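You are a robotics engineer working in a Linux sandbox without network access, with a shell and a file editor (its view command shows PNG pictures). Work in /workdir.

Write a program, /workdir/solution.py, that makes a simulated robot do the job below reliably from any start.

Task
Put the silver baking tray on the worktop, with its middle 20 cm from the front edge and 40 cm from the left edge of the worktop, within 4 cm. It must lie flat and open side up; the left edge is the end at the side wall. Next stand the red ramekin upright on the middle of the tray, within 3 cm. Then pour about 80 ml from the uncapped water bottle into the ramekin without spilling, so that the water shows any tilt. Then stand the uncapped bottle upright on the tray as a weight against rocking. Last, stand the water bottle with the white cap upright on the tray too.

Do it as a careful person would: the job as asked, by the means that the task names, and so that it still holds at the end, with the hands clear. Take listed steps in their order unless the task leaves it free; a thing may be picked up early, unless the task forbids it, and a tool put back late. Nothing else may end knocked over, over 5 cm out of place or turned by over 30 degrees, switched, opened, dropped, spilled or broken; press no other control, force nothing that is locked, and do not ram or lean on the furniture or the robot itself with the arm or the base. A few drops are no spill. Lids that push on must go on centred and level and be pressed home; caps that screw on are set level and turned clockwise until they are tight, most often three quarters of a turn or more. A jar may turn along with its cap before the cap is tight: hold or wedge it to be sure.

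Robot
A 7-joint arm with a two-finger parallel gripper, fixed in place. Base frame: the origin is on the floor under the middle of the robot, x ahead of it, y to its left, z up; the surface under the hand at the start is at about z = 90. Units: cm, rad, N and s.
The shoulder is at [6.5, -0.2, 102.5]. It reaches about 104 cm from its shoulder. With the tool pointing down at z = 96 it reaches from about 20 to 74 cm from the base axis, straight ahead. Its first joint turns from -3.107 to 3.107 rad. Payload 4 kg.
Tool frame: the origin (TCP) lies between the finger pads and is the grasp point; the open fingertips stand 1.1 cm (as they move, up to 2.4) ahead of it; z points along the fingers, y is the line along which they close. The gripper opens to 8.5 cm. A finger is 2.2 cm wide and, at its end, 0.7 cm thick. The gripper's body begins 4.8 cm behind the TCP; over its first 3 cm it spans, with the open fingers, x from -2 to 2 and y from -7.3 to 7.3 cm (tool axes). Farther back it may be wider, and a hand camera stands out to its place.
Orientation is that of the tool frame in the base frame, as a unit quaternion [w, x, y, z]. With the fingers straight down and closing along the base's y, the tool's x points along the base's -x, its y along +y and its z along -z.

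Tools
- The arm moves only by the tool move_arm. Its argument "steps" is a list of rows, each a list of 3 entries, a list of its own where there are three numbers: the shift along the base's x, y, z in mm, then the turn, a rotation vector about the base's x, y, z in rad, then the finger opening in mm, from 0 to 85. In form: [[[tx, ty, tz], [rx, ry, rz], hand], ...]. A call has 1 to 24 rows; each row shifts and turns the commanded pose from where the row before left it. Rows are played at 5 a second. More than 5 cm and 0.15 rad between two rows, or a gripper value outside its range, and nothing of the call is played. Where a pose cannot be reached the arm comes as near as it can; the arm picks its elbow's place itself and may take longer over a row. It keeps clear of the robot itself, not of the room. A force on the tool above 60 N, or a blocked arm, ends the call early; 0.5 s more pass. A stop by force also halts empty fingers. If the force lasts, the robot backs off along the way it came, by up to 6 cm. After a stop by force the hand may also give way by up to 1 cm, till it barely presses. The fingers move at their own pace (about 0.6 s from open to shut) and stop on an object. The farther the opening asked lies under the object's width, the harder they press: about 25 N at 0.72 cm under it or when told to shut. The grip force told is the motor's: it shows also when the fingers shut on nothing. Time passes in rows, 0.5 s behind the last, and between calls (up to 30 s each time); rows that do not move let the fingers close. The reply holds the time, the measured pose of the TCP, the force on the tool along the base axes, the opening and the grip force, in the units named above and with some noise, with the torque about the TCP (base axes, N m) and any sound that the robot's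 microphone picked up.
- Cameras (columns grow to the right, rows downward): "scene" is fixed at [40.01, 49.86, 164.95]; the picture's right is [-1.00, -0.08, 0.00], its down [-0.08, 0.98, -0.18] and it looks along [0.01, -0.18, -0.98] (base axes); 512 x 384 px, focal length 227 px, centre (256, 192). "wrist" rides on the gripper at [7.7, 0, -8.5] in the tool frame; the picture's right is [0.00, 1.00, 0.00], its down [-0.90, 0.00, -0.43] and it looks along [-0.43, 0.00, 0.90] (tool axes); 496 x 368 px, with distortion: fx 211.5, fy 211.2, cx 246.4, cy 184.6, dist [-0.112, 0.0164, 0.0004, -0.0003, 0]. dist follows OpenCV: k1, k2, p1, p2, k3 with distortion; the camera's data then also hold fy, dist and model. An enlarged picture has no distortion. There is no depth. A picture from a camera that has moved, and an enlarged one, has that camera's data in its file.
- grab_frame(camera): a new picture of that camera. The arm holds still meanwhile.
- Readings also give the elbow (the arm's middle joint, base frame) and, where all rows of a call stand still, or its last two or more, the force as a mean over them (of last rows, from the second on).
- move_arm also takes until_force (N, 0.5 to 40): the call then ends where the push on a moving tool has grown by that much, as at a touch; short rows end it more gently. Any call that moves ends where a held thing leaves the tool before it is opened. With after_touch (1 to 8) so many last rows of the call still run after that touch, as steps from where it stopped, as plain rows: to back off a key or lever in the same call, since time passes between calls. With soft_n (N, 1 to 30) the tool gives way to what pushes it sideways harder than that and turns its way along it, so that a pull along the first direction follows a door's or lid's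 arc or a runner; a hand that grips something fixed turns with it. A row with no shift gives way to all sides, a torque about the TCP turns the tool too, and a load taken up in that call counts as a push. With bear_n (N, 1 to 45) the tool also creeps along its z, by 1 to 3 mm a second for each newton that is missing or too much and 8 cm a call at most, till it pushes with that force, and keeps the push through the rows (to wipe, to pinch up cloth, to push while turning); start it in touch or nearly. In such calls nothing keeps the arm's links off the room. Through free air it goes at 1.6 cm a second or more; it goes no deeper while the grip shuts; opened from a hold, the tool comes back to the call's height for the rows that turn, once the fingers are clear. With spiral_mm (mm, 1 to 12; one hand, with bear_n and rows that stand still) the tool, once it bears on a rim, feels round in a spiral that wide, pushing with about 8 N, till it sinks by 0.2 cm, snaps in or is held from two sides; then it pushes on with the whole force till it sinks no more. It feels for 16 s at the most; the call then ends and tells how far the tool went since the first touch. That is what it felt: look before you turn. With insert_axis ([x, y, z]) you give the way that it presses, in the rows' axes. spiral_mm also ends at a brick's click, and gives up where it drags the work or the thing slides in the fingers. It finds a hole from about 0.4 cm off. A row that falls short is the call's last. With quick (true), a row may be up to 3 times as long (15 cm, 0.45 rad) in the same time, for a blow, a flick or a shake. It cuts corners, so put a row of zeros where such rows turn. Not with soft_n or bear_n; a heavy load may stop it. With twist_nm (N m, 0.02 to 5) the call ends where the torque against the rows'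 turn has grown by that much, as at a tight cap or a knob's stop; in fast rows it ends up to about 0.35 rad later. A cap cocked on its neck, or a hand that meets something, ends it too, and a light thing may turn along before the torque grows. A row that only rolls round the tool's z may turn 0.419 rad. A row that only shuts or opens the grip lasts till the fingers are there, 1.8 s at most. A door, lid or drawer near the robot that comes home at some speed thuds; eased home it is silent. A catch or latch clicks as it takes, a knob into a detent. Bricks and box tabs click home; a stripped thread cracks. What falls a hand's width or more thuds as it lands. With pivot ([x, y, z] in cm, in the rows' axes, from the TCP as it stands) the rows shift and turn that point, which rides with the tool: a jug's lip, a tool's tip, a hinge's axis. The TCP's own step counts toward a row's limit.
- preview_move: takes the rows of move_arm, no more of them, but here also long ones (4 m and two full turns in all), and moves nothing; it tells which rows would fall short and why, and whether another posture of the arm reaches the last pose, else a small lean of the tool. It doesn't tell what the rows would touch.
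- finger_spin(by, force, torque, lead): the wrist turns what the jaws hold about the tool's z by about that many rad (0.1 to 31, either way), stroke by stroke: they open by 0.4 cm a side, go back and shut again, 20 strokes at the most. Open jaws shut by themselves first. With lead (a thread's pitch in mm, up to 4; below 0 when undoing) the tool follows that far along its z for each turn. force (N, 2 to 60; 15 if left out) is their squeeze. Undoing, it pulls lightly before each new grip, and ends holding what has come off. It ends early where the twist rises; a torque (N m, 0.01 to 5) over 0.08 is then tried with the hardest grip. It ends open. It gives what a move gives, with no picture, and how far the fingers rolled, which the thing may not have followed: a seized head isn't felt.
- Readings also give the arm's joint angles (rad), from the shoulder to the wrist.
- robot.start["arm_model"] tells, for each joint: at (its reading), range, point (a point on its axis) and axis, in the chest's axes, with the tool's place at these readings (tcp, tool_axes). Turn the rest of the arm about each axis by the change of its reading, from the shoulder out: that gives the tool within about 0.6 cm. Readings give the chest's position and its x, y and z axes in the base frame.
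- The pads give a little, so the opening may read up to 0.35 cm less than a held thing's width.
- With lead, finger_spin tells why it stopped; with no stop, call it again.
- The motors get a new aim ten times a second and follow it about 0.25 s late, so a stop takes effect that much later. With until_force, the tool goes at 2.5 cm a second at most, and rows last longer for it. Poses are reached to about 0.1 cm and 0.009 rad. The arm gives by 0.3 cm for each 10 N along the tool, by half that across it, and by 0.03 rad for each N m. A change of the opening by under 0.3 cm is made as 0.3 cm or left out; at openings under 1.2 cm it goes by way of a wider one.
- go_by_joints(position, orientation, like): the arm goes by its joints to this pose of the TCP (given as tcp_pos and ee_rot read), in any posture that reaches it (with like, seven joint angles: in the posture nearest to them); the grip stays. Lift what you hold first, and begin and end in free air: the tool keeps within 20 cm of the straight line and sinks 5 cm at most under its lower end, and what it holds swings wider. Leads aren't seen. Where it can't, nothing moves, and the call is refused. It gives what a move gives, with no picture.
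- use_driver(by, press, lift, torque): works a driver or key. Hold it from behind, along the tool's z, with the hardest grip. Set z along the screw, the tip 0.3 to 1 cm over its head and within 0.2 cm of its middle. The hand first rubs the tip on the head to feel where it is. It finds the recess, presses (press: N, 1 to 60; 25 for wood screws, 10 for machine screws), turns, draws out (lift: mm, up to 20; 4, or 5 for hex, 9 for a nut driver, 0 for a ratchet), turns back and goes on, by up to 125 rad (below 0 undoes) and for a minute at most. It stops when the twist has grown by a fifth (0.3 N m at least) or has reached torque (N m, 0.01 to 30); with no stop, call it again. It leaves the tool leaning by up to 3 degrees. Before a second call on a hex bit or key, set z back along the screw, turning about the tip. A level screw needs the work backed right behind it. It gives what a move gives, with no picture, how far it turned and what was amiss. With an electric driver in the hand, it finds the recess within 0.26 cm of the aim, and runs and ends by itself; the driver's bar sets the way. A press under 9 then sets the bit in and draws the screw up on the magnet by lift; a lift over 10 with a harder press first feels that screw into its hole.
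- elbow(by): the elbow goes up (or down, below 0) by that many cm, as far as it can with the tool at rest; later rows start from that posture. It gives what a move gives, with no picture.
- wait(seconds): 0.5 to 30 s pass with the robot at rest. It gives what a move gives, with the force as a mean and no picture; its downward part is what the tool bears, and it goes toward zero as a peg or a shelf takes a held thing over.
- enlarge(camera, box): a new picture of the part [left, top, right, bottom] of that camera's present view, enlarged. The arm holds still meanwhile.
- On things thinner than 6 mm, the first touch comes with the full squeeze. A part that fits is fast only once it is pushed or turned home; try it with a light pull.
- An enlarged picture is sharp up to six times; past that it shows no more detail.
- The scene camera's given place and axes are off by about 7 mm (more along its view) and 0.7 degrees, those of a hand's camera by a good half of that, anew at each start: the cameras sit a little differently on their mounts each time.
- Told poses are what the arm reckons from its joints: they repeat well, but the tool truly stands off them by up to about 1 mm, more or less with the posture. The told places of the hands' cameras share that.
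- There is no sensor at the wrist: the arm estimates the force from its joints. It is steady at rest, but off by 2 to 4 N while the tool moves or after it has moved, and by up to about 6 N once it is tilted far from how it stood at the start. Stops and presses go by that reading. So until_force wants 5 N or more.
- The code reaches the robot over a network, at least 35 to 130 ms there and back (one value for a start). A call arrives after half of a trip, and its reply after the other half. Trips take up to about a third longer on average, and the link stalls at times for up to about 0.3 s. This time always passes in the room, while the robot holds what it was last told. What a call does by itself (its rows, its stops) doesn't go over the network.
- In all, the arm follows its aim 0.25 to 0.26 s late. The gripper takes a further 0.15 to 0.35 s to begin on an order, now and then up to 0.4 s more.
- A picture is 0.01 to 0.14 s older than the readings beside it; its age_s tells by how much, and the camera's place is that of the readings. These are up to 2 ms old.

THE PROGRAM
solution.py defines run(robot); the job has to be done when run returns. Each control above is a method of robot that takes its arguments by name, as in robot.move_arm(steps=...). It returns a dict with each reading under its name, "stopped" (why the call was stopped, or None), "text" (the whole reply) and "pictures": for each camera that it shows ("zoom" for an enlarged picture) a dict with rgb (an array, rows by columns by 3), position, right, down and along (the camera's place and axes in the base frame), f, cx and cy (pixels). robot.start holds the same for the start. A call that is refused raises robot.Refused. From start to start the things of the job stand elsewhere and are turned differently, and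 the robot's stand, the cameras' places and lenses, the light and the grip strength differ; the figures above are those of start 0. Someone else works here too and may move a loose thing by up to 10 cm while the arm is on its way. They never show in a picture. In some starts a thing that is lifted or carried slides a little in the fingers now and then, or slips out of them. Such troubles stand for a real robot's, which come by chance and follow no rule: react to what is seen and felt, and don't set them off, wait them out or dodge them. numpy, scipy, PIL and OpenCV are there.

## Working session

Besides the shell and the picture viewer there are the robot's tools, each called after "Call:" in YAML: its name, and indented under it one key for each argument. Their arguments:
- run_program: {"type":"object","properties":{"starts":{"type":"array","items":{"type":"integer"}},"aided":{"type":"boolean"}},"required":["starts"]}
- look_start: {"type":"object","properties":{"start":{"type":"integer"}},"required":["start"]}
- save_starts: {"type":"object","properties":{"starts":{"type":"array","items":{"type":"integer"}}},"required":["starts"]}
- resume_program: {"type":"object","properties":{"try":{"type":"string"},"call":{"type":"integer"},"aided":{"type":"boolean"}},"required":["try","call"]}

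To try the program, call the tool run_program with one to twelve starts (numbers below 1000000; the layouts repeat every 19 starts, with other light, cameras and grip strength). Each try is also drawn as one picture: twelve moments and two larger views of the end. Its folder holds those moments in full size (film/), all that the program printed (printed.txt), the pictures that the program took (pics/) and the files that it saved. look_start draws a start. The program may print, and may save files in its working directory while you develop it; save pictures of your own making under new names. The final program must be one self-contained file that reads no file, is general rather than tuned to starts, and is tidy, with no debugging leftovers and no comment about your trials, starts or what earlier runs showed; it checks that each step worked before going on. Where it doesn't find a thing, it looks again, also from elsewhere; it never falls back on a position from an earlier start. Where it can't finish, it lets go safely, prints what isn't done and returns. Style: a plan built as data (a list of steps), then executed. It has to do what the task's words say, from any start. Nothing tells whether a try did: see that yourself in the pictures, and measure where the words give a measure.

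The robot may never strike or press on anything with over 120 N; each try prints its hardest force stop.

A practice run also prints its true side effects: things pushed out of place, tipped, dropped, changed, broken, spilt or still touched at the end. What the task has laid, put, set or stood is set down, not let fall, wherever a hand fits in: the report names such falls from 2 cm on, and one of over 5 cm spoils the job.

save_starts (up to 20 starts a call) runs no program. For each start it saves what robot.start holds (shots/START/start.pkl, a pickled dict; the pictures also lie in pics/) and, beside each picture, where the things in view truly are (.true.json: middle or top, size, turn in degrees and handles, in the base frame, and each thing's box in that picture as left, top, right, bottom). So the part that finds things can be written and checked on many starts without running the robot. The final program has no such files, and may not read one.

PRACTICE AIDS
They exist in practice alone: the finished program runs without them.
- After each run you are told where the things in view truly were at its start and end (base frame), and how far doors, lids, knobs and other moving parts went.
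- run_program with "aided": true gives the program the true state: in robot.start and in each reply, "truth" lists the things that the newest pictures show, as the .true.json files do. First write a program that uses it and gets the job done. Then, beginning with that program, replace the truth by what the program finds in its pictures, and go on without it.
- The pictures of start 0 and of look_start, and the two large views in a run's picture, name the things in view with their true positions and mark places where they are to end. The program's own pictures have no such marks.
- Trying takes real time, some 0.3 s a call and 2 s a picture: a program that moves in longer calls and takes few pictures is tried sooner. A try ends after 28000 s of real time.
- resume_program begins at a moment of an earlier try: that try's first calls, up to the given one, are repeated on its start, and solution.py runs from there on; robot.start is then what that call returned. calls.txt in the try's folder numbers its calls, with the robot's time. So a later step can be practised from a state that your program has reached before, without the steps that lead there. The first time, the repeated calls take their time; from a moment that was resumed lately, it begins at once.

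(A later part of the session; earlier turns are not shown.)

```bash
cd /workdir; cat dev/p2_find.py
```

```text
from p1_base import *  #DEV


# ---------------------------------------------------------------- finding things

def woodness(view):
    """1 on bare wood, 0 on anything grey."""
    return np.clip((view.red + view.yellow - 0.22) / 0.2, 0, 1)


def balance_colours(camera, views):
    """Take the colour cast from the grey parts of these views."""
    ratios = np.vstack([v.ratios[(v.light > 3.8) & (v.light < 5.45)] for v in views])
    warmth = ratios.sum(1)
    camera.cast = np.median(ratios[warmth < np.percentile(warmth, [10, 90]).mean() - 0.1], 0)


def grain_matches(views, plane):
    """Spots of wood grain that two views share, as (view, ray, other view, other ray)."""
    maps = []
    for view in views:
        grain = view.sample(view.light, plane)
        facing = (view.position - plane)[..., 2] / length(view.position - plane) > 0.4
        wood = facing & (view.sample(woodness(view), plane) > 0.5)
        grain = np.nan_to_num(grain)
        grain = ndimage.gaussian_filter(grain, 1) - ndimage.gaussian_filter(grain, 5)
        maps.append((np.clip(128 + 900 * grain, 0, 255).astype(np.uint8), ndimage.minimum_filter(wood, 15)))
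    for i, j in combinations(range(len(views)), 2):
        (one, wood_one), (other, wood_other) = maps[i], maps[j]
        spots = cv2.goodFeaturesToTrack(one, 120, 0.01, 9, mask=(wood_one & wood_other).astype(np.uint8), blockSize=13)
        if spots is None:
            continue
        found, there, _ = cv2.calcOpticalFlowPyrLK(one, other, spots, None, winSize=(21, 21), maxLevel=2)
        again, back, _ = cv2.calcOpticalFlowPyrLK(other, one, found, None, winSize=(21, 21), maxLevel=2)
        good = (there & back).ravel().astype(bool) & (length(again - spots).ravel() < 0.5)
        rays = []
        for view, cells in ((views[i], spots), (views[j], found)):
            row, column = cells[good, 0, 1:], cells[good, 0, :1]
            points = plane[0, 0] + row * (plane[1, 0] - plane[0, 0]) + column * (plane[0, 1] - plane[0, 0])
            rays += [view, (points - view.position) @ view.axes]
        yield rays


def calibrate(camera, views, middle):
    """Fit the camera's mount so that the views agree on where the worktop's grain lies."""
    def on_surface(view, rays):
        rays = rays @ view.axes.T
        return (view.position + rays * (middle[2] - view.position[2]) / rays[:, 2:])[:, :2]

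    def misfit(error, matches):
        camera.set_mount(error)
        gaps = [on_surface(one, rays) - on_surface(other, other_rays) for one, rays, other, other_rays in matches]
        return np.r_[np.concatenate(gaps).ravel() / 0.08, error / 0.5]

    for _ in range(2):
        matches = list(grain_matches(views, grid(middle, 60, 0.25)))
        if sum(len(match[1]) for match in matches) < 30:
            return
        camera.set_mount(optimize.least_squares(misfit, camera.error, loss="soft_l1", args=(matches,)).x)
    camera.dbg = (sum(len(m[1]) for m in matches), np.median(np.abs(misfit(camera.error, matches))) * .08, camera.error)  #DEV


def mosaic(views, feature, plane):
    """A feature of the pictures laid onto a level plane."""
    return seen_mean(np.array([view.sample(feature(view), plane) for view in views]), 0, least=1e-6)


def outer_edge(wood, plane, azimuth):
    """The line across this azimuth at which the wood begins: (its length in sight, azimuth, offset)."""
    normal, cell = heading(azimuth), length(plane[1, 0] - plane[0, 0])
    offsets = plane @ normal
    rise = np.nan_to_num(np.dstack(np.gradient(wood))) @ normal[:2]
    near_first_wood = np.abs(offsets - np.percentile(offsets[wood > 0.5], 2)) < 5
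    votes, bounds = np.histogram(offsets[near_first_wood], np.arange(-150, 150, 0.25),
                                 weights=rise[near_first_wood] * cell)
    votes = np.convolve(votes, np.hanning(11), "same")
    return votes.max(), azimuth, bounds[votes.argmax()] + 0.125


def find_front_edge(views, middle):
    """The direction into the worktop and the front edge's distance from the robot, or None."""
    plane = grid(middle, 70, 0.5)
    wood = mosaic(views, woodness, plane)
    if (wood > 0.5).sum() < 2000:
        return None
    lines = [outer_edge(wood, plane, a) for a in azimuth_of(middle) + np.arange(-90, 90, 1.5)]
    rough = max(lines, key=lambda line: line[0] * (line[2] > 10))[1]
    extent, azimuth, offset = max(outer_edge(wood, plane, a) for a in rough + np.arange(-1.5, 1.5, 0.1))
    return (heading(azimuth), offset) if extent > 30 else None


def find_left_edge(views, middle, inward, front):
    """The left edge's offset along the front edge, or None."""
    plane = grid(middle, 90, 0.5)
    wood = mosaic(views, woodness, plane)
    wood[np.abs(plane @ inward - front - 16) > 15] = np.nan
    extent, _, offset = outer_edge(wood, plane, azimuth_of(inward) - 90)
    return offset if extent > 12 else None


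def tray_outline(azimuth, margin):
    """Points along the straight parts of the tray's rim, moved outward by margin."""
    along, across = heading(azimuth), heading(azimuth + 90)
    half_length, half_width = TRAY_LENGTH / 2, TRAY_WIDTH / 2
    sides = [(along, half_length, across, half_width), (across, half_width, along, half_length)]
    return np.vstack([np.arange(2 - reach, reach - 1.9)[:, None] * run + sign * (out + margin) * normal
                      for run, reach, normal, out in sides for sign in (1, -1)])


def find_tray(views, near, reach):
    """The tray's middle (at the height of near) and its long side's azimuth, or None."""
    rim = near + UP * TRAY_HEIGHT
    plane = grid(rim, reach + 26, 1.0)
    wood = np.nan_to_num(mosaic(views, woodness, plane), nan=0.4).astype(np.float32)
    guesses = []
    for azimuth in np.arange(0.0, 180.0, 3.0):
        kernel = np.zeros((53, 53), np.float32)
        for margin, sign in ((1.2, 1), (-1.2, -1)):
            cells = np.round(tray_outline(azimuth, margin)[:, :2] + 26).astype(int)
            np.add.at(kernel, tuple(cells.T), sign)
        fit = cv2.matchTemplate(wood, kernel, cv2.TM_CCORR)
        i, j = np.unravel_index(fit.argmax(), fit.shape)
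        guesses.append((fit[i, j], *plane[i + 26, j + 26, :2], azimuth))
    maps = [(view, woodness(view)) for view in views]

    def contrast(pose, margin):
        outside, inside = (np.r_[pose[:2], rim[2]] + tray_outline(pose[2], m) for m in (margin, -margin))
        steps = [view.sample(image, outside) - view.sample(image, inside) for view, image in maps]
        return np.nan_to_num(seen_mean(seen_mean(np.array(steps), 0, least=1e-6), least=0.5))

    pose, _ = climb(lambda p: contrast(p, 0.6) + contrast(p, 0.3) + contrast(p, 0.15),
                    np.array(max(guesses)[1:]), [0.7, 0.7, 2])
    find_tray.dbg = contrast(pose, 0.8)  #DEV
    return (np.r_[pose[:2], near[2]], pose[2]) if contrast(pose, 0.8) > 0.55 else None


def find_ramekin(views, near, reach):
    """The foot of an upright ramekin that stands at the height of near, or None."""
    circle = heading(np.arange(0.0, 360.0, 7.5))
    maps = [(view, np.clip(view.red - view.yellow, 0, 0.8)) for view in views]

    def ring(middles, radius):
        points = middles[..., None, :] + radius * circle
        return seen_mean(np.array([view.sample(image, points) for view, image in maps]), 0, least=1e-6)

    def contrast(middles, slack):
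        """Red on the rim's outer edge, and none within it nor beyond it."""
        rim = np.sqrt(np.max([ring(middles, RAMEKIN_RADIUS - 0.1 + s) for s in slack], 0))
        within, beyond = ring(middles, RAMEKIN_RADIUS - 0.9), ring(middles, RAMEKIN_RADIUS + 0.6)
        return np.nan_to_num(seen_mean(rim - 2 * within - 0.3 * beyond, least=0.45))

    plane = grid(near + UP * RAMEKIN_HEIGHT, reach + RAMEKIN_RADIUS, 0.35)
    redness = np.nan_to_num([view.sample(image, plane) for view, image in maps]).max(0)
    guesses = plane[(ndimage.maximum_filter(redness, 27) > 0.25) & (np.abs(plane - near)[..., :2].max(-1) < reach)]
    if not len(guesses):
        return None
    guess = guesses[contrast(guesses, (-0.2, 0, 0.2)).argmax()]
    fit, score = climb(lambda p: contrast(np.r_[p[:2], guess[2]], [np.clip(p[2], -0.25, 0.25)]),
                       np.r_[guess[:2], 0], [0.15, 0.15, 0.1])
    find_ramekin.dbg = score  #DEV
    return np.r_[fit[:2], near[2]] if score > 0.2 else None


def find_far_rim(view, near):
    """The foot of a ramekin close to near whose far rim shows through the tilted bottle, or None."""
    redness = np.clip(view.red - view.yellow, 0, 0.8)
    arc = heading(azimuth_of(np.cross(UP, view.axes[:, 0])) + np.arange(-80.0, 81.0, 5.0))
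    feet = near + np.pad(combinations_of((1.5, 0.06), (1.5, 0.06)), [(0, 0), (0, 1)])
    on, within, beyond = (view.sample(redness, (feet + UP * RAMEKIN_HEIGHT)[:, None] + (RAMEKIN_RADIUS + out) * arc)
                          for out in (-0.1, -0.6, 0.4))
    scores = np.nan_to_num(seen_mean(np.tanh((on - np.maximum(within, beyond)) / 0.1)))
    find_far_rim.dbg = scores.max()  #DEV
    return feet[scores.argmax()] if scores.max() > 0.3 else None


def label_hue(view):
    """Above 0 on a bottle's cream label, below 0 on its brown band; 0 on wood and on grey."""
    hue = np.clip(view.yellow - 1.75 * view.red, -0.15, 0.2)
    plain = (view.light < 3.9) | (view.red - view.yellow > 0.15)
    return np.where(plain, 0, hue)


def bottle_face(view, feet, heights, sides):
    """Points on the side of upright bottles that faces the camera, indexed [bottle, height, side]."""
    toward = flat(view.position - feet)[..., None, None, :]
    toward /= length(toward)[..., None]
    radius = np.interp(heights, *BOTTLE_PROFILE.T)[:, None]
    bulge = np.sqrt(np.maximum(radius ** 2 - sides ** 2, 0))
    return (feet[..., None, None, :] + heights[:, None, None] * UP
            + sides[:, None] * np.cross(UP, toward) + bulge[..., None] * toward)


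def label_match(view, hue, feet, step):
    """How well the view shows a bottle's label above each of these feet."""
    heights, sides = np.arange(7.0, 14.2, step), np.arange(-4.0, 4.01, step)
    profile = np.interp(heights, [7.7, 8.2, 8.7, 9.4, 12.3, 13.0], [-0.2, -0.8, -0.7, 1, 1, 0])
    pattern = profile[:, None] * np.interp(np.abs(sides), [2.8, 3.3], [1, 0])
    pattern = (pattern - pattern.mean()) / pattern.std()
    seen = view.sample(hue, bottle_face(view, feet, heights, sides))
    seen = seen.reshape(*seen.shape[:-2], -1)
    seen = seen - seen_mean(seen)[..., None]
    return seen_mean(seen * pattern.ravel(), least=0.75) / np.sqrt(seen_mean(seen ** 2) + 0.03 ** 2)


def find_bottles(views, near, reach, least):
    """The feet of upright bottles that stand at the height of near, the surest first."""
    hues = [cv2.GaussianBlur(label_hue(view), (0, 0), 0.6) for view in views]

    def match(feet, step):
        """The views count the more, the more from the side they see the label."""
        scores = np.array([label_match(view, hue, feet, step) for view, hue in zip(views, hues)])
        sight_lines = np.array([feet + UP * 10.5 - view.position for view in views])
        weights = (length(flat(sight_lines)) / length(sight_lines)) ** 2
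        return np.nansum(weights * scores, 0) / (weights * np.where(np.isfinite(scores), 1, 0.5)).sum(0)

    plane = grid(near, reach, 0.7)
    hints = [view.sample(cv2.blur(hue, (5, 5)), plane + UP * 11) > 0.07 for view, hue in zip(views, hues)]
    guesses = plane[ndimage.maximum_filter(np.any(hints, 0), 9)]
    scores = match(guesses, 0.5) if len(guesses) else np.zeros(1)
    fits = []
    while scores.max() > least - 0.15 and len(fits) < 6:
        fits.append(climb(lambda p: match(np.r_[p, near[2]], 0.2), guesses[scores.argmax(), :2], [0.4, 0.4]))
        scores[length(guesses - guesses[scores.argmax()]) < 5.5] = 0
    feet = []
    find_bottles.dbg = []  #DEV
    for spot, score in sorted(fits, key=lambda fit: -fit[1]):
        if score > least and all(length(spot - foot[:2]) > 5.5 for foot in feet):
            feet.append(np.r_[spot, near[2]])
            find_bottles.dbg.append(score)  #DEV
    return feet


def shoulder_of(view, foot):
    return bottle_face(view, foot, np.arange(13.5, 16.1, 0.25), np.arange(-1.8, 1.9, 0.3)).reshape(-1, 3)


def has_clear_shoulder(views, foot):
    """Above its label a bottle looks greyish, not like the wood behind it."""
    return not any(seen_mean(view.sample(view.red + view.yellow, shoulder_of(view, foot))) > 0.43 for view in views)


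def cap_brightness(views, foot):
    """How much brighter than its shoulder a bottle's top is, in the view where it is least so."""
    lifts = []
    for view in views:
        top = bottle_face(view, foot, np.arange(18.5, 19.6, 0.25), np.arange(-1.0, 1.1, 0.25)).reshape(-1, 3)
        top, shoulder = (seen_mean(view.sample(view.light, p), least=0.7) for p in (top, shoulder_of(view, foot)))
        lifts.append(top - shoulder)
    cap_brightness.dbg = np.array(lifts)  #DEV
    return min((lift for lift in lifts if np.isfinite(lift)), default=np.nan)


def bottle_edges(capped):
    """The curves that show on a bottle from close by, as arrays indexed [curve, point].

    They hold: height, radius, the wall's slope, the side (for outlines), the angle from the camera (for hoops),
    the sign of the step in paleness (0 if it has none) and the weight.
    """
    def outline(low, high, radius=None, sign=0):
        heights = np.linspace(low, high, 12)
        radii = np.full(12, radius) if radius else np.interp(heights, *BOTTLE_PROFILE.T)
        return [(heights, radii, np.gradient(radii, heights), side, 0, side * sign, 1) for side in (1, -1)]

    def hoop(height, radius, first, last, sign, weight=1):
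        return [(height, radius, 0, 0, np.radians(np.linspace(first, last, 12)), sign, weight)]

    body = outline(8.4, 12.6) + outline(13.0, 15.4) + outline(15.5, 17.6)
    label = [hoop(height, 3.08, -55, 55, sign, 2)[0] for height, sign in ((12.65, 1), (12.47, -1), (7.85, -1))]
    ring = hoop(17.9, 1.43, -75, 75, 1)
    cap = outline(18.35, 19.7, 1.62, 1) + hoop(18.35, 1.62, -70, 70, 1) + hoop(19.7, 1.62, 80, 280, 1)
    neck = outline(18.2, 19.3) + hoop(18.1, 1.25, -70, 70, -1) + hoop(18.1, 1.43, 80, 280, 1)
    curves = body + label + ring + (cap if capped else neck)
    return np.array([np.broadcast_arrays(*curve) for curve in curves]).swapaxes(0, 1)


def displace(foot, axis, slips):
    """A bottle's foot and axis after slips, all in the tool frame.

    A slip is its shoulder's shift along the axis, toward the wrist and along the closing, then its lean and roll.
    """
    back = np.cross(CLOSING, axis)
    axes = turn(np.radians(slips[..., 3:] @ np.array([CLOSING, back]))) @ axis
    return foot + 14 * (axis - axes) + slips[..., :3] @ np.array([axis, back, CLOSING]), axes


class BottleSight:
    """Fits a bottle before or between the fingers to the edges in a view. Places are in the tool frame."""
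    STEPS = np.array([0.05, 0.05, 0.05, 1.0, 0.5])      # a just visible change of each entry of a slip

    def __init__(self, view, tool, capped):
        self.view, self.tool, self.edges = view, tool, bottle_edges(capped)
        channels = np.dstack([view.light, 2.5 * np.where(view.light > 3.3, view.red + view.yellow, 0)])
        self.sharp, self.soft = (self.gradients(channels, blur) for blur in (1.0, 1.7))

    @staticmethod
    def gradients(channels, blur):
        """Slopes to the right and downward, scaled by the contrast nearby."""
        slopes = np.dstack([ndimage.gaussian_filter(channels, (blur, blur, 0), order) for order in ((0, 1, 0), (1, 0, 0))])
        contrast = np.sqrt(cv2.GaussianBlur((slopes ** 2).sum(-1), (0, 0), 12) + 0.02 ** 2)
        return (slopes / contrast[..., None]).astype(np.float32)

    def match(self, gradients, feet, axes):
        heights, radii, slopes, sides, angles, signs, weights = self.edges[..., None]
        feet, axes = feet.reshape(-1, 1, 1, 3), axes.reshape(-1, 1, 1, 3)
        eye = self.tool.to_local(self.view.position) - feet
        rise = (eye * axes).sum(-1, keepdims=True)
        distance = length(eye - rise * axes)[..., None]
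        toward = (eye - rise * axes) / distance
        angles = angles + sides * np.arccos(np.clip((radii - slopes * (heights - rise)) / distance, -1, 1))
        points = feet + heights * axes + radii * (np.cos(angles) * toward + np.sin(angles) * np.cross(axes, toward))
        pixels = self.view.project(self.tool.to_room(points)).astype(np.float32)
        run = np.gradient(pixels, axis=2)
        run /= length(run)[..., None] + 1e-6
        seen = cv2.remap(gradients, pixels.reshape(len(feet), -1, 2), None, cv2.INTER_LINEAR, borderValue=[np.nan] * 4)
        seen = seen.reshape(*pixels.shape[:-1], 4)
        across = seen[..., :2] * run[..., 1:] - seen[..., 2:] * run[..., :1]
        across = (across[:, :, :-2] + across[:, :, 1:-1] + across[:, :, 2:]) / 3
        signs, weights = signs[:, 0], weights[:, 0]
        strength = np.tanh(np.where(signs, signs * (across @ [0.7, -0.7]), length(across)))
        return (weights * np.nan_to_num(strength, nan=0.3)).mean((1, 2)) / weights.mean()

    def refine(self, foot, axis, guess, free):
        """The best slip near the guess, varied in its free entries only, and how well it fits."""
        def filled(values):
            slip = np.zeros(5)
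            slip[free] = values
            return slip

        values, quality = climb(lambda values: self.match(self.sharp, *displace(foot, axis, filled(values)))[0],
                                guess[free], self.STEPS[free])
        self.dbg = quality  #DEV
        return filled(values), quality

    def search(self, foot, axis, guesses, free):
        """Refine the most promising guesses; returns the best slip and how well it fits."""
        scores = np.concatenate([self.match(self.soft, *displace(foot, axis, part))
                                 for part in np.array_split(guesses, len(guesses) // 2000 + 1)])
        fits = []
        for _ in range(8):
            guess = guesses[scores.argmax()]
            scores[(np.abs(guesses - guess) < 4 * self.STEPS).all(1)] = -1
            fits.append(self.refine(foot, axis, guess, free))
        self.dbg = max(fit[1] for fit in fits)  #DEV
        return max(fits, key=lambda fit: fit[1])

    def place(self, foot, axis):
        """Just where a bottle shows that stands about here, as foot and axis; or None."""
        guesses = np.pad(combinations_of((0.7, 0.1), (1.0, 0.1), (0.5, 0.1)), [(0, 0), (0, 2)])
        slip, quality = self.search(foot, axis, guesses, [0, 1, 2, 3, 4])
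        return displace(foot, axis, slip) if quality > 0.52 else None

    def slip(self, foot, axis, last_slip):
        """How the bottle has slid and turned between the fingers since it showed here, or None."""
        free = [0, 1, 3]
        slip, quality = self.refine(foot, axis, last_slip, free)
        if quality < 0.6:
            guesses = combinations_of((3.0, 0.12), (2.0, 0.1), (0, 1), (20.0, 2.5), (0, 1)) - [2.64, 0, 0, 0, 0]
            between_pads = np.abs(np.cross(*displace(foot, axis, guesses)) @ CLOSING) < 2.4
            found = self.search(foot, axis, guesses[between_pads], free)
            slip, quality = max((slip, quality), found, key=lambda fit: fit[1])
        self.dbg = quality  #DEV
        return slip if quality > 0.45 else None


def ramekin_water(view, foot):
    """The ml in the ramekin, from the waterline on its wall at both sides of the pouring bottle; or None."""
    sides = np.arange(50.0, 120.0, 1.5)
    arc = heading(azimuth_of(np.cross(UP, view.axes[:, 0])) + np.r_[sides, -sides])
    redness = np.clip(view.red - view.yellow, 0, 0.8)

    def rim_match(feet):
        on, within, beyond = (view.sample(redness, (feet + UP * RAMEKIN_HEIGHT)[..., None, :] + (RAMEKIN_RADIUS + out) * arc)
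                              for out in (-0.1, -0.45, 0.3))
        return np.nan_to_num(seen_mean(on - np.maximum(within, beyond)))

    guesses = grid(foot, 0.6, 0.1).reshape(-1, 3)
    foot, quality = climb(rim_match, guesses[rim_match(guesses).argmax()], [0.05] * 3)
    heights = np.arange(0.6, 4.0, 0.02)
    warmth = view.sample(2 * view.red + view.yellow, foot + heights[:, None, None] * UP + RAMEKIN_BORE * arc)
    steps = seen_mean(np.clip(ndimage.gaussian_filter1d(warmth, 6, axis=0, order=1) * 15, -0.1, 0.3), least=0.2)
    best = np.nan_to_num(steps).argmax()
    ramekin_water.dbg = (quality, heights[best], steps[best], *foot)  #DEV
    if quality < 0.25:
        return None
    return np.pi * RAMEKIN_BORE ** 2 * (heights[best] - 0.8) if steps[best] > 0.08 else 0.0


def water_level(view, foot, axis):
    """The water's height in a bottle that is held about upright, from the far edge of its surface."""
    heights = np.arange(9.0, 17.0, 0.02)
    radii = np.interp(heights, *BOTTLE_PROFILE.T) - BOTTLE_WALL
    far_side = heading(azimuth_of(foot - view.position) + np.arange(-70.0, 71.0, 2.0))
    edges = (foot + heights[:, None] * axis)[:, None] + radii[:, None, None] * far_side
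    warmth = np.nan_to_num(view.sample(2 * view.red + view.yellow, edges))
    warmth = ndimage.uniform_filter1d(warmth, 5, axis=1)
    drop = np.percentile(ndimage.gaussian_filter1d(warmth, 4, axis=0, order=1), 30, axis=1)
    water_level.dbg = (heights, drop)  #DEV
    return heights[drop.argmax()]
```

```bash
cd /workdir; cat dev/p3_arm.py; sed -n 1,330p dev/p4_job.py
```

```text
from p2_find import *  #DEV


# ---------------------------------------------------------------- the arm

def subdivide(poses, step, step_rad):
    """The straight way through these poses in small steps, without the first pose."""
    way = []
    for start, end in zip(poses, poses[1:]):
        shift, twist = end.position - start.position, turn_between(start.axes, end.axes)
        count = int(np.ceil(max(length(shift) / step, length(twist) / step_rad, 1e-6)))
        way += [Pose(start.position + shift * part, turn(twist * part) @ start.axes)
                for part in np.arange(1, count + 1) / count]
    return way


def hand_spheres(opening):
    """Spheres (x, y, z, radius in the tool frame) round fingers, camera and wrist."""
    half = opening / 20
    pairs = [(0, half + 0.4, 0.3, 1.2), (0, half + 0.8, -2.0, 1.4), (0, half / 2 + 3.3, -5.5, 2.0), (8, 2.5, -9.5, 2.8)]
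    middle = [(0, 0, -9, 4.3), (0, 0, -14, 4.6), (0, 0, -19, 4.8), (0, 0, -25, 5.0), (0, 0, -31, 6.5)]
    return np.vstack([pairs, np.multiply(pairs, [1, -1, 1, 1]), middle])


def gaps(poses, spheres, obstacles):
    """For each upright cylinder (foot, radius, height), its least gap to spheres that ride with the tool."""
    centres = np.array([pose.to_room(spheres[:, :3]) for pose in poses[:1] + subdivide(poses, 1.5, 0.05)])
    return {name: (np.hypot(np.maximum(length(flat(centres - foot)) - radius, 0),
                            np.maximum(centres[..., 2] - foot[2] - height, 0)) - spheres[:, 3]).min()
            for name, (foot, radius, height) in obstacles.items()}


class Arm:
    """Moves the tool through poses, and raises Trouble where it does not get there."""

    def __init__(self, robot):
        self.robot = robot
        model, chest = robot.start["arm_model"], np.array(robot.start["chest axes"])
        origin = np.array(robot.start["chest position"])
        self.joint_zero, self.limits = np.array(model["at"]), np.array(model["range"]).T
        self.joint_points = origin + np.array(model["point"]) @ chest
        self.joint_axes = np.array(model["axis"]) @ chest
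        self.joint_axes /= length(self.joint_axes)[:, None]
        self.tool_zero = Pose(origin + np.array(model["tcp"]) @ chest, (np.array(model["tool_axes"]) @ chest).T)
        self.opening = OPEN
        self.note(robot.start)

    def note(self, reply):
        self.reading = reply
        w, x, y, z = reply["ee_rot"]
        self.pose = Pose(np.array(reply["tcp_pos"], float), Rotation.from_quat([x, y, z, w]).as_matrix())

    def forward(self, joints):
        """The tool's pose at these joint angles, and the joints' points and axes."""
        rotation, shift, points, axes = np.eye(3), np.zeros(3), [], []
        turns = turn(self.joint_axes * (joints - self.joint_zero)[:, None])
        for point, axis, turned in zip(self.joint_points, self.joint_axes, turns):
            points.append(rotation @ point + shift)
            axes.append(rotation @ axis)
            shift, rotation = shift + rotation @ (point - turned @ point), rotation @ turned
        tool = Pose(rotation @ self.tool_zero.position + shift, rotation @ self.tool_zero.axes)
        return tool, np.array(points), np.array(axes)

    def leeway(self, joints):
        """How far a posture is from the joints' limits (rad) or from the robot's own mast (dm)."""
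        tool, points, _ = self.forward(joints)
        links = np.vstack([np.linspace(points[3], points[5], 8), np.linspace(points[5], tool.position, 8)])
        from_mast = min(length(links - MAST_HEAD).min() - 11, length(flat(links - MAST_FOOT)).min() - 8)
        return min((joints - self.limits[0]).min(), (self.limits[1] - joints).min(), from_mast / 10)

    def posture(self, pose):
        """Joint angles with the elbow up for this pose, and their leeway."""
        wrist = pose.to_room(np.array([0, 0, -WRIST_TO_TOOL])) - self.joint_points[1]
        cosine = (wrist @ wrist - UPPER_ARM ** 2 - FOREARM ** 2) / (2 * UPPER_ARM * FOREARM)
        elbow = np.arccos(np.clip(cosine, -1, 0.92))
        shoulder = (np.arctan2(length(wrist[:2]), wrist[2])
                    - np.arctan2(FOREARM * np.sin(elbow), UPPER_ARM + FOREARM * np.cos(elbow)))
        seeds = [np.array([np.radians(azimuth_of(wrist)), shoulder, 0, elbow, roll, 1.3, spin])
                 for roll in (-1.6, -0.8, 0, 0.8, 1.6) for spin in np.arange(-2.5, 2.6, 1)]
        joints = max(seeds, key=lambda seed: np.trace(self.forward(seed)[0].axes.T @ pose.axes))
        freedom = np.diag([1, 1, 0.02, 1, 1, 1, 1])
        for _ in range(40):
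            tool, points, axes = self.forward(joints)
            error = np.r_[pose.position - tool.position, 20 * turn_between(tool.axes, pose.axes)]
            if length(error) < 0.05:
                return joints, self.leeway(joints)
            jacobian = np.vstack([np.cross(axes, tool.position - points).T, 20 * axes.T])
            step = freedom @ jacobian.T @ np.linalg.solve(jacobian @ freedom @ jacobian.T + 0.5 * np.eye(6), error)
            joints = np.clip(joints + step * min(1, 0.3 / np.abs(step).max()), *self.limits)
        return joints, -1.0

    def expect(self, pose):
        if length(pose.position - self.pose.position) > 0.8 or length(turn_between(self.pose.axes, pose.axes)) > 0.05:
            raise Trouble("the arm fell short of its aim")

    def travel(self, pose):
        """Cross free air by the joints."""
        x, y, z, w = Rotation.from_matrix(pose.axes).as_quat().tolist()
        try:
            self.note(self.robot.go_by_joints(position=pose.position.tolist(), orientation=[w, x, y, z],
                                              like=self.posture(pose)[0].tolist()))
        except self.robot.Refused as refusal:
            raise Trouble(f"the arm found no way there ({refusal})") from refusal
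        self.expect(pose)

    def play(self, poses, speed, spin, **stops):
        """Go through the poses at speed (cm/s) and spin (degrees/s); returns why it stopped, if it did."""
        way = [self.pose] + subdivide([self.pose, *poses], speed / ROWS_A_SECOND, np.radians(spin) / ROWS_A_SECOND)
        rows = [[(10 * (b.position - a.position)).tolist(), turn_between(a.axes, b.axes).tolist(), self.opening]
                for a, b in zip(way, way[1:])]
        for first in range(0, len(rows), ROWS_A_CALL):
            self.note(self.robot.move_arm(steps=rows[first:first + ROWS_A_CALL], **stops))
            if self.reading["stopped"]:
                return self.reading["stopped"]
        return None

    def follow(self, *poses, speed=15.0, spin=30.0):
        stopped = self.play(poses, speed, spin)
        if stopped:
            raise Trouble(stopped)
        self.expect(poses[-1])

    def feel(self, pose, force):
        """Go slowly toward the pose; tells whether the tool met something on the way."""
        return self.play([pose], 1.2, 10.0, until_force=force) is not None

    def grip(self, opening):
        """Ask for this opening (mm); returns the fingers' gap (cm) and force (N)."""
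        self.opening = float(opening)
        self.note(self.robot.move_arm(steps=[[[0, 0, 0], [0, 0, 0], self.opening]] * 5))
        return self.reading["finger_gap"], self.reading["grasp_force"]

    @property
    def holds_something(self):
        return self.reading["grasp_force"] > 3 and self.reading["finger_gap"] > 0.3

    def wait(self, seconds):
        self.note(self.robot.wait(seconds=seconds))
from p3_arm import *  #DEV


# ---------------------------------------------------------------- water

SLICE = 0.02
SLICE_HEIGHTS = np.arange(0.15, BOTTLE_HEIGHT, SLICE)
SLICE_RADII = np.interp(SLICE_HEIGHTS, *BOTTLE_PROFILE.T) - BOTTLE_WALL
HEAD = 0.3      # a thin stream runs while the water stands this high over the lip


def volume_at(level):
    """The ml in an upright bottle that is filled to this height."""
    return float(np.interp(level, SLICE_HEIGHTS, np.cumsum(np.pi * SLICE_RADII ** 2) * SLICE))


def kept_at(tilt):
    """The ml that stay in the bottle at this tilt."""
    t = np.radians(tilt)
    surface = ((BOTTLE_HEIGHT - SLICE_HEIGHTS) * np.cos(t) + HEAD) / np.sin(t) - SLICE_RADII[-1]
    fill = np.clip(surface / SLICE_RADII, -1, 1)
    return float((SLICE_RADII ** 2 * (np.arccos(-fill) + fill * np.sqrt(1 - fill ** 2))).sum() * SLICE)


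@dataclass
class Water:
    """What is known of the water, in ml."""
    full: float                     # in the bottle before any was poured
    poured: float = 0.0
    waterline_error: float = 0.0    # by how much the ramekin's waterline has read too high
    tilt_error: float = 0.0         # how many degrees more than reckoned the bottle has needed

    def tilt_for(self, poured):
        """The tilt at which so much has run out of the bottle."""
        tilts = np.arange(20.0, 95.0)
        return np.interp(poured, [self.full - kept_at(tilt) for tilt in tilts], tilts) + self.tilt_error

    def reckon(self, tilt, waterline, left):
        """Take the middle one of three measures: the bottle's tilt, the ramekin's waterline, what is left."""
        by_tilt = max(self.full - kept_at(tilt - self.tilt_error), self.poured)
        LOG('poured: tilt %.1f gives %.0f, waterline %.0f, bottle %.0f' % (tilt, by_tilt, waterline, self.full - left))  #DEV
        self.poured = max(np.median([by_tilt, waterline, self.full - left]), self.poured)
        self.waterline_error += waterline - self.poured
        if by_tilt > self.poured:
            self.tilt_error += tilt - self.tilt_for(self.poured)


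# ---------------------------------------------------------------- the workplace

class Scene:
    """Where the worktop and the things on it were last seen."""

    def __init__(self):
        self.inward = self.along = self.front = self.left = None
        self.tray = self.tray_azimuth = None
        self.feet = {}          # of the ramekin and the bottles, by name
        self.views = []

    def set_front_edge(self, inward, front):
        self.inward, self.along, self.front = inward, np.cross(inward, UP), front

    def point(self, along, inward, height=0.0):
        """The point so far to the robot's right, behind the front edge and above the worktop."""
        return self.along * along + self.inward * (self.front + inward) + UP * (WORKTOP + height)

    @property
    def tray_goal(self):
        return self.point(self.left + TRAY_FROM_LEFT, TRAY_FROM_FRONT)

    def set_tray(self, middle, azimuth):
        """Keeps the long side's direction that points to the right."""
        self.tray = middle
        self.tray_azimuth = azimuth_of(heading(azimuth) * np.sign(heading(azimuth) @ self.along))

    def tray_point(self, along, across):
        """A point of the tray's floor."""
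        shift = along * heading(self.tray_azimuth) + across * heading(self.tray_azimuth + 90)
        return self.tray + shift + UP * TRAY_FLOOR

    def within_rim(self, points):
        """How far points lie within the tray's outer edge; below 0 outside of it."""
        along, across = ((points - self.tray) @ heading(self.tray_azimuth + a) for a in (0, 90))
        return np.minimum(TRAY_LENGTH / 2 - np.abs(along), TRAY_WIDTH / 2 - np.abs(across))

    def grounded(self, point):
        return flat(point) + UP * (WORKTOP + TRAY_FLOOR * (self.within_rim(point) > 2.0))

    def obstacles(self, *but):
        return {name: (foot, *size_of(name)) for name, foot in self.feet.items() if name not in but}

    def locate(self, views):
        """Find all the things in these views; returns what is missing, or None."""
        middle = self.point(10, 15)
        tray = find_tray(views, middle, 50)
        if tray is None:
            return "the tray"
        self.set_tray(*tray)
        ramekin = find_ramekin(views, middle, 55)
        if ramekin is None:
            return "the ramekin"
        bottles = [self.grounded(foot) for foot in find_bottles(views, middle, 55, least=0.36)
                   if length(flat(foot)) < REACH and has_clear_shoulder(views, foot)][:2]
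        caps = np.array([cap_brightness(views, foot) for foot in bottles])
        if len(bottles) != 2 or not (caps.max() > 0.2 and caps.max() - caps.min() > 0.15):
            return "the two bottles"
        self.feet = {RAMEKIN: self.grounded(ramekin), UNCAPPED: bottles[caps.argmin()], CAPPED: bottles[caps.argmax()]}
        self.views = views
        return None

    def confirm(self, name, view):
        """Look closely at a thing; it must stand about where it was seen before."""
        foot = self.feet[name]
        found = [find_ramekin([view], foot, 4)] if name == RAMEKIN else find_bottles([view], foot, 4, least=0.3)
        found = [place for place in found if place is not None and length(place - foot) < 2.0]
        if not found:
            raise Trouble(f"the {name} is no longer where it was")
        LOG('  confirm', name, found[0] - foot, find_ramekin.dbg if name == RAMEKIN else find_bottles.dbg[0])  #DEV
        self.feet[name] = found[0]

    def standing_room(self, name, near):
        """The nearest place at which a thing stands clear of the others, the tray's rim and the front edge."""
        radius = size_of(name)[0]
        spots = grid(near, 15, 0.5).reshape(-1, 3)
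        free = np.abs(self.within_rim(spots) - 0.9) > radius + 1.4
        free &= spots @ self.inward > self.front + radius
        for foot, other_radius, _ in self.obstacles(name).values():
            free &= length(flat(spots - foot)) > radius + other_radius + 1.5
        return spots[np.where(free, length(spots - near), np.inf).argmin()] if free.any() else near

    def spots_aside(self, name):
        """Places of bare worktop near a thing, out of the tray's way and apart from the others."""
        plane = grid(flat(self.feet[name]) + UP * WORKTOP, 36, 1.0)
        bare = ndimage.minimum_filter(np.nan_to_num(mosaic(self.views, woodness, plane)), 11) > 0.6
        bare &= (plane - self.tray_goal) @ self.along > TRAY_LENGTH / 2 + 7
        for foot, _, _ in self.obstacles(name).values():
            bare &= length(flat(plane - foot)) > 14
        spots = plane[::3, ::3][bare[::3, ::3]]
        return list(spots[np.argsort(length(spots - self.feet[name]))][:12])


def size_of(name):
    """A thing's radius and height."""
    return (RAMEKIN_RADIUS, RAMEKIN_HEIGHT) if name == RAMEKIN else (BOTTLE_RADIUS, BOTTLE_HEIGHT + 0.4)


@dataclass
class Load:
    """A thing in the fingers. Its foot and axis are in the tool frame."""
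    name: str
    gripped: tuple          # foot and axis as the fingers shut
    seen: tuple             # the same as the picture showed them then; None for the ramekin
    way: list               # (foot, azimuth) of the places it was carried through
    slip: np.ndarray = field(default_factory=lambda: np.zeros(5))

    @property
    def foot(self):
        return displace(*self.gripped, self.slip)[0]

    @property
    def axis(self):
        return displace(*self.gripped, self.slip)[1]

    @property
    def has_slid_far(self):
        return (np.abs(self.slip[[0, 1, 3]]) > [2.0, 1.2, 8.0]).any()

    @property
    def spheres(self):
        heights = [2] if self.name == RAMEKIN else range(2, 19, 4)
        return np.array([[*(self.foot + height * self.axis), size_of(self.name)[0]] for height in heights])

    def pose(self, foot, azimuth, tilt=0.0):
        """The tool's pose that puts the thing's foot here."""
        forward, _, down = self.axis * [1, 1, -1]
        axes = tool_axes(azimuth, np.degrees(np.arctan2(down, forward)) + tilt)
        return Pose(foot - axes @ self.foot, axes)


# ---------------------------------------------------------------- the robot at work

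# Lookouts: to the robot's right, behind the front edge, above the worktop, turned to the left, pitch
FROM_ABOVE = (2, 3, 37, 0, 64)
FROM_THE_RIGHT = (34, -17, 28, 15, 28)
FROM_ELSEWHERE = [(20, 3, 36, -10, 58), (42, -3, 28, 43, 32), (-8, 16, 32, -10, 66), (24, -8, 32, 15, 42)]
TO_THE_LEFT = [(-13, 9, 32, 65, 58), (-20, 16, 30, 50, 58), (-32, 10, 30, 80, 55)]


def side_azimuths(point, off_radial=60):
    """Directions for a level hand at this point; the arm reaches best across its own radius."""
    return azimuth_of(point) + off_radial + np.array([0, -7, 7, -14, 14, -22, 22, -30, 30, -40])


class Job:
    """What the robot knows, what it holds and what it can do."""

    def __init__(self, robot):
        self.robot, self.arm, self.camera, self.scene = robot, Arm(robot), Camera(), Scene()
        self.first_view = View(robot.start["pictures"]["wrist"], self.camera)
        lens, tool = self.first_view.told, self.arm.pose
        self.tool_from_lens = Pose(lens.to_local(tool.position), lens.axes.T @ tool.axes)
        self.load = self.water = None
        self.way_out = []           # poses by which the empty hand backs away from a thing

    # ---- looking

    def look(self, mask_hand=True):
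        return View(self.robot.grab_frame(camera="wrist")["pictures"]["wrist"], self.camera, mask_hand)

    def look_at_bottle(self, name):
        view, mount = self.look(mask_hand=False), self.tool_from_lens
        return BottleSight(view, Pose(view.told.to_room(mount.position), view.told.axes @ mount.axes), name == CAPPED)

    def look_past_the_mouth(self):
        """The upper middle of the picture, enlarged: it shows the ramekin while the bottle pours."""
        height, width = self.first_view.light.shape
        reply = self.robot.enlarge(camera="wrist", box=[width // 4, 0, width * 3 // 4, height // 2])
        return View(reply["pictures"]["zoom"], self.camera, mask_hand=False)

    def views_from(self, poses):
        for pose in poses:
            try:
                self.arm.travel(pose)
            except Trouble as trouble:
                print("Skipped a view:", trouble)
            else:
                yield self.look()

    def lookouts(self, *places):
        facing = azimuth_of(self.scene.inward)
        return [Pose(self.scene.point(*place[:3]), tool_axes(facing + place[3], place[4])) for place in places]

    def leave_start(self):
        """Swing out from under the robot's mast, which stands to its left, and rise above the bottles."""
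        start = self.arm.pose
        ahead = length(flat(start.position)) * heading(min(azimuth_of(start.position), 45))
        heights = start.position[2], max(start.position[2], SAFE_HEIGHT + 4)
        self.arm.play([Pose(ahead + UP * height, start.axes) for height in heights], 15, 30)

    def find_worktop(self):
        """Find the front edge, then the left one; the same views serve to calibrate the camera."""
        scene, views = self.scene, [self.first_view]
        middle = flat(self.arm.pose.position) + UP * WORKTOP
        balance_colours(self.camera, views)
        around = self.views_from(Pose(32 * heading(a) + UP * (WORKTOP + 36), tool_axes(a, 62))
                                 for a in azimuth_of(middle) + np.array([0, 35, -35, 70, -70]))
        while not (edge := find_front_edge(views, middle)):
            if (view := next(around, None)) is None:
                raise Trouble("the worktop's front edge is not in sight")
            views.append(view)
            balance_colours(self.camera, views)
        scene.set_front_edge(*edge)
        middle = scene.point(0, 15)
        views += self.views_from(self.lookouts(FROM_THE_RIGHT, FROM_ABOVE))
        for view in self.views_from(self.lookouts(*TO_THE_LEFT)):
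            views.append(view)
            balance_colours(self.camera, views)
            calibrate(self.camera, views, middle)
            overhead = [v for v in views if (v.position - scene.point(0, 0)) @ scene.inward > 0]
            scene.set_front_edge(*(find_front_edge(overhead, middle) or edge))
            scene.left = find_left_edge(overhead, middle, scene.inward, scene.front)
            if scene.left is not None:
                LOG('worktop', scene.point(scene.left, 0), azimuth_of(scene.inward), self.camera.dbg)  #DEV
                return
        raise Trouble("the worktop's left edge is not in sight")

    def survey(self):
        """Find the things afresh, from more places until all of them are seen."""
        views, missing = [], "anything"
        for view in self.views_from(self.lookouts(FROM_ABOVE, FROM_THE_RIGHT, *FROM_ELSEWHERE)):
            views = views[-2:] + [view]
            if len(views) > 1 and (missing := self.scene.locate(views)) is None:
                LOG('survey', len(views), 'tray', self.scene.tray[:2], round(self.scene.tray_azimuth, 1), *[f[:2] for f in self.scene.feet.values()], np.array(find_bottles.dbg), '%.2f' % find_ramekin.dbg)  #DEV
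                return
            LOG('! survey misses', missing) if len(views) > 1 else 0  #DEV
        raise Trouble(f"could not find {missing}")

    # ---- choosing a way

    def easiest(self, options, what):
        """The first choice with the most room for hand and joints.

        An option is a choice and the sweeps it takes, each as (poses, spheres, obstacles).
        """
        best, best_ease, in_the_way = None, 0, []
        for choice, *sweeps in options:
            room, nearest = min(((gap, name) for sweep in sweeps for name, gap in gaps(*sweep).items()),
                                default=(np.inf, None))
            ease = min(room / 3.0, 1)
            if ease < 0.1:
                in_the_way.append(nearest)
            elif ease > best_ease:
                tested = [pose for poses, _, _ in sweeps for pose in poses[::len(poses) // 4 + 1] + poses[-1:]]
                ease *= np.clip(min(self.arm.posture(pose)[1] for pose in tested) / 0.3, 0, 1)
                if ease > best_ease:
                    best, best_ease = choice, ease
            if best_ease == 1:
                break
        if best is None:
            raise Blocked(f"there is no room to {what}", max(in_the_way, key=in_the_way.count, default=None))
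        LOG('  chose', what, '%.2f' % best_ease)  #DEV
        return best

    def perch(self, pose):
        """A pose at safe height over this one; drawn in if it is out of reach there, or aside if near the mast."""
        toward_robot = -heading(azimuth_of(pose.position))
        shifts = [distance * way for distance in (0, 5, 10, 15) for way in (toward_robot, np.cross(UP, toward_robot))]
        perches = [Pose(flat(pose.position) + shift + UP * SAFE_HEIGHT, pose.axes) for shift in shifts[1:]]
        return next((above for above in perches if self.arm.posture(above)[1] > 0.1), perches[0])

    def from_above(self, grip):
        """The way out from a grip on a wall."""
        return [grip.moved(UP * 9), self.perch(grip)]

    def from_the_side(self, grip):
        """The way out from a grip on a bottle: straight back, then up."""
        azimuth = azimuth_of(grip.axes[:, 2])
        back = grip.moved(-12 * heading(azimuth) + UP)
        return [grip.moved(-6 * heading(azimuth)), back,
                Pose(flat(back.position) + UP * SAFE_HEIGHT, tool_axes(azimuth, 32))]

    def way_out_from(self, name, grip):
        return self.from_above(grip) if name == RAMEKIN else self.from_the_side(grip)

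    def withdraw(self):
        """Open the fingers and take the hand away to a safe height."""
        arm, way = self.arm, self.way_out
        self.load, self.way_out = None, []
        if not way:
            return
        arm.grip(OPEN if arm.opening > HALF_OPEN else HALF_OPEN)
```

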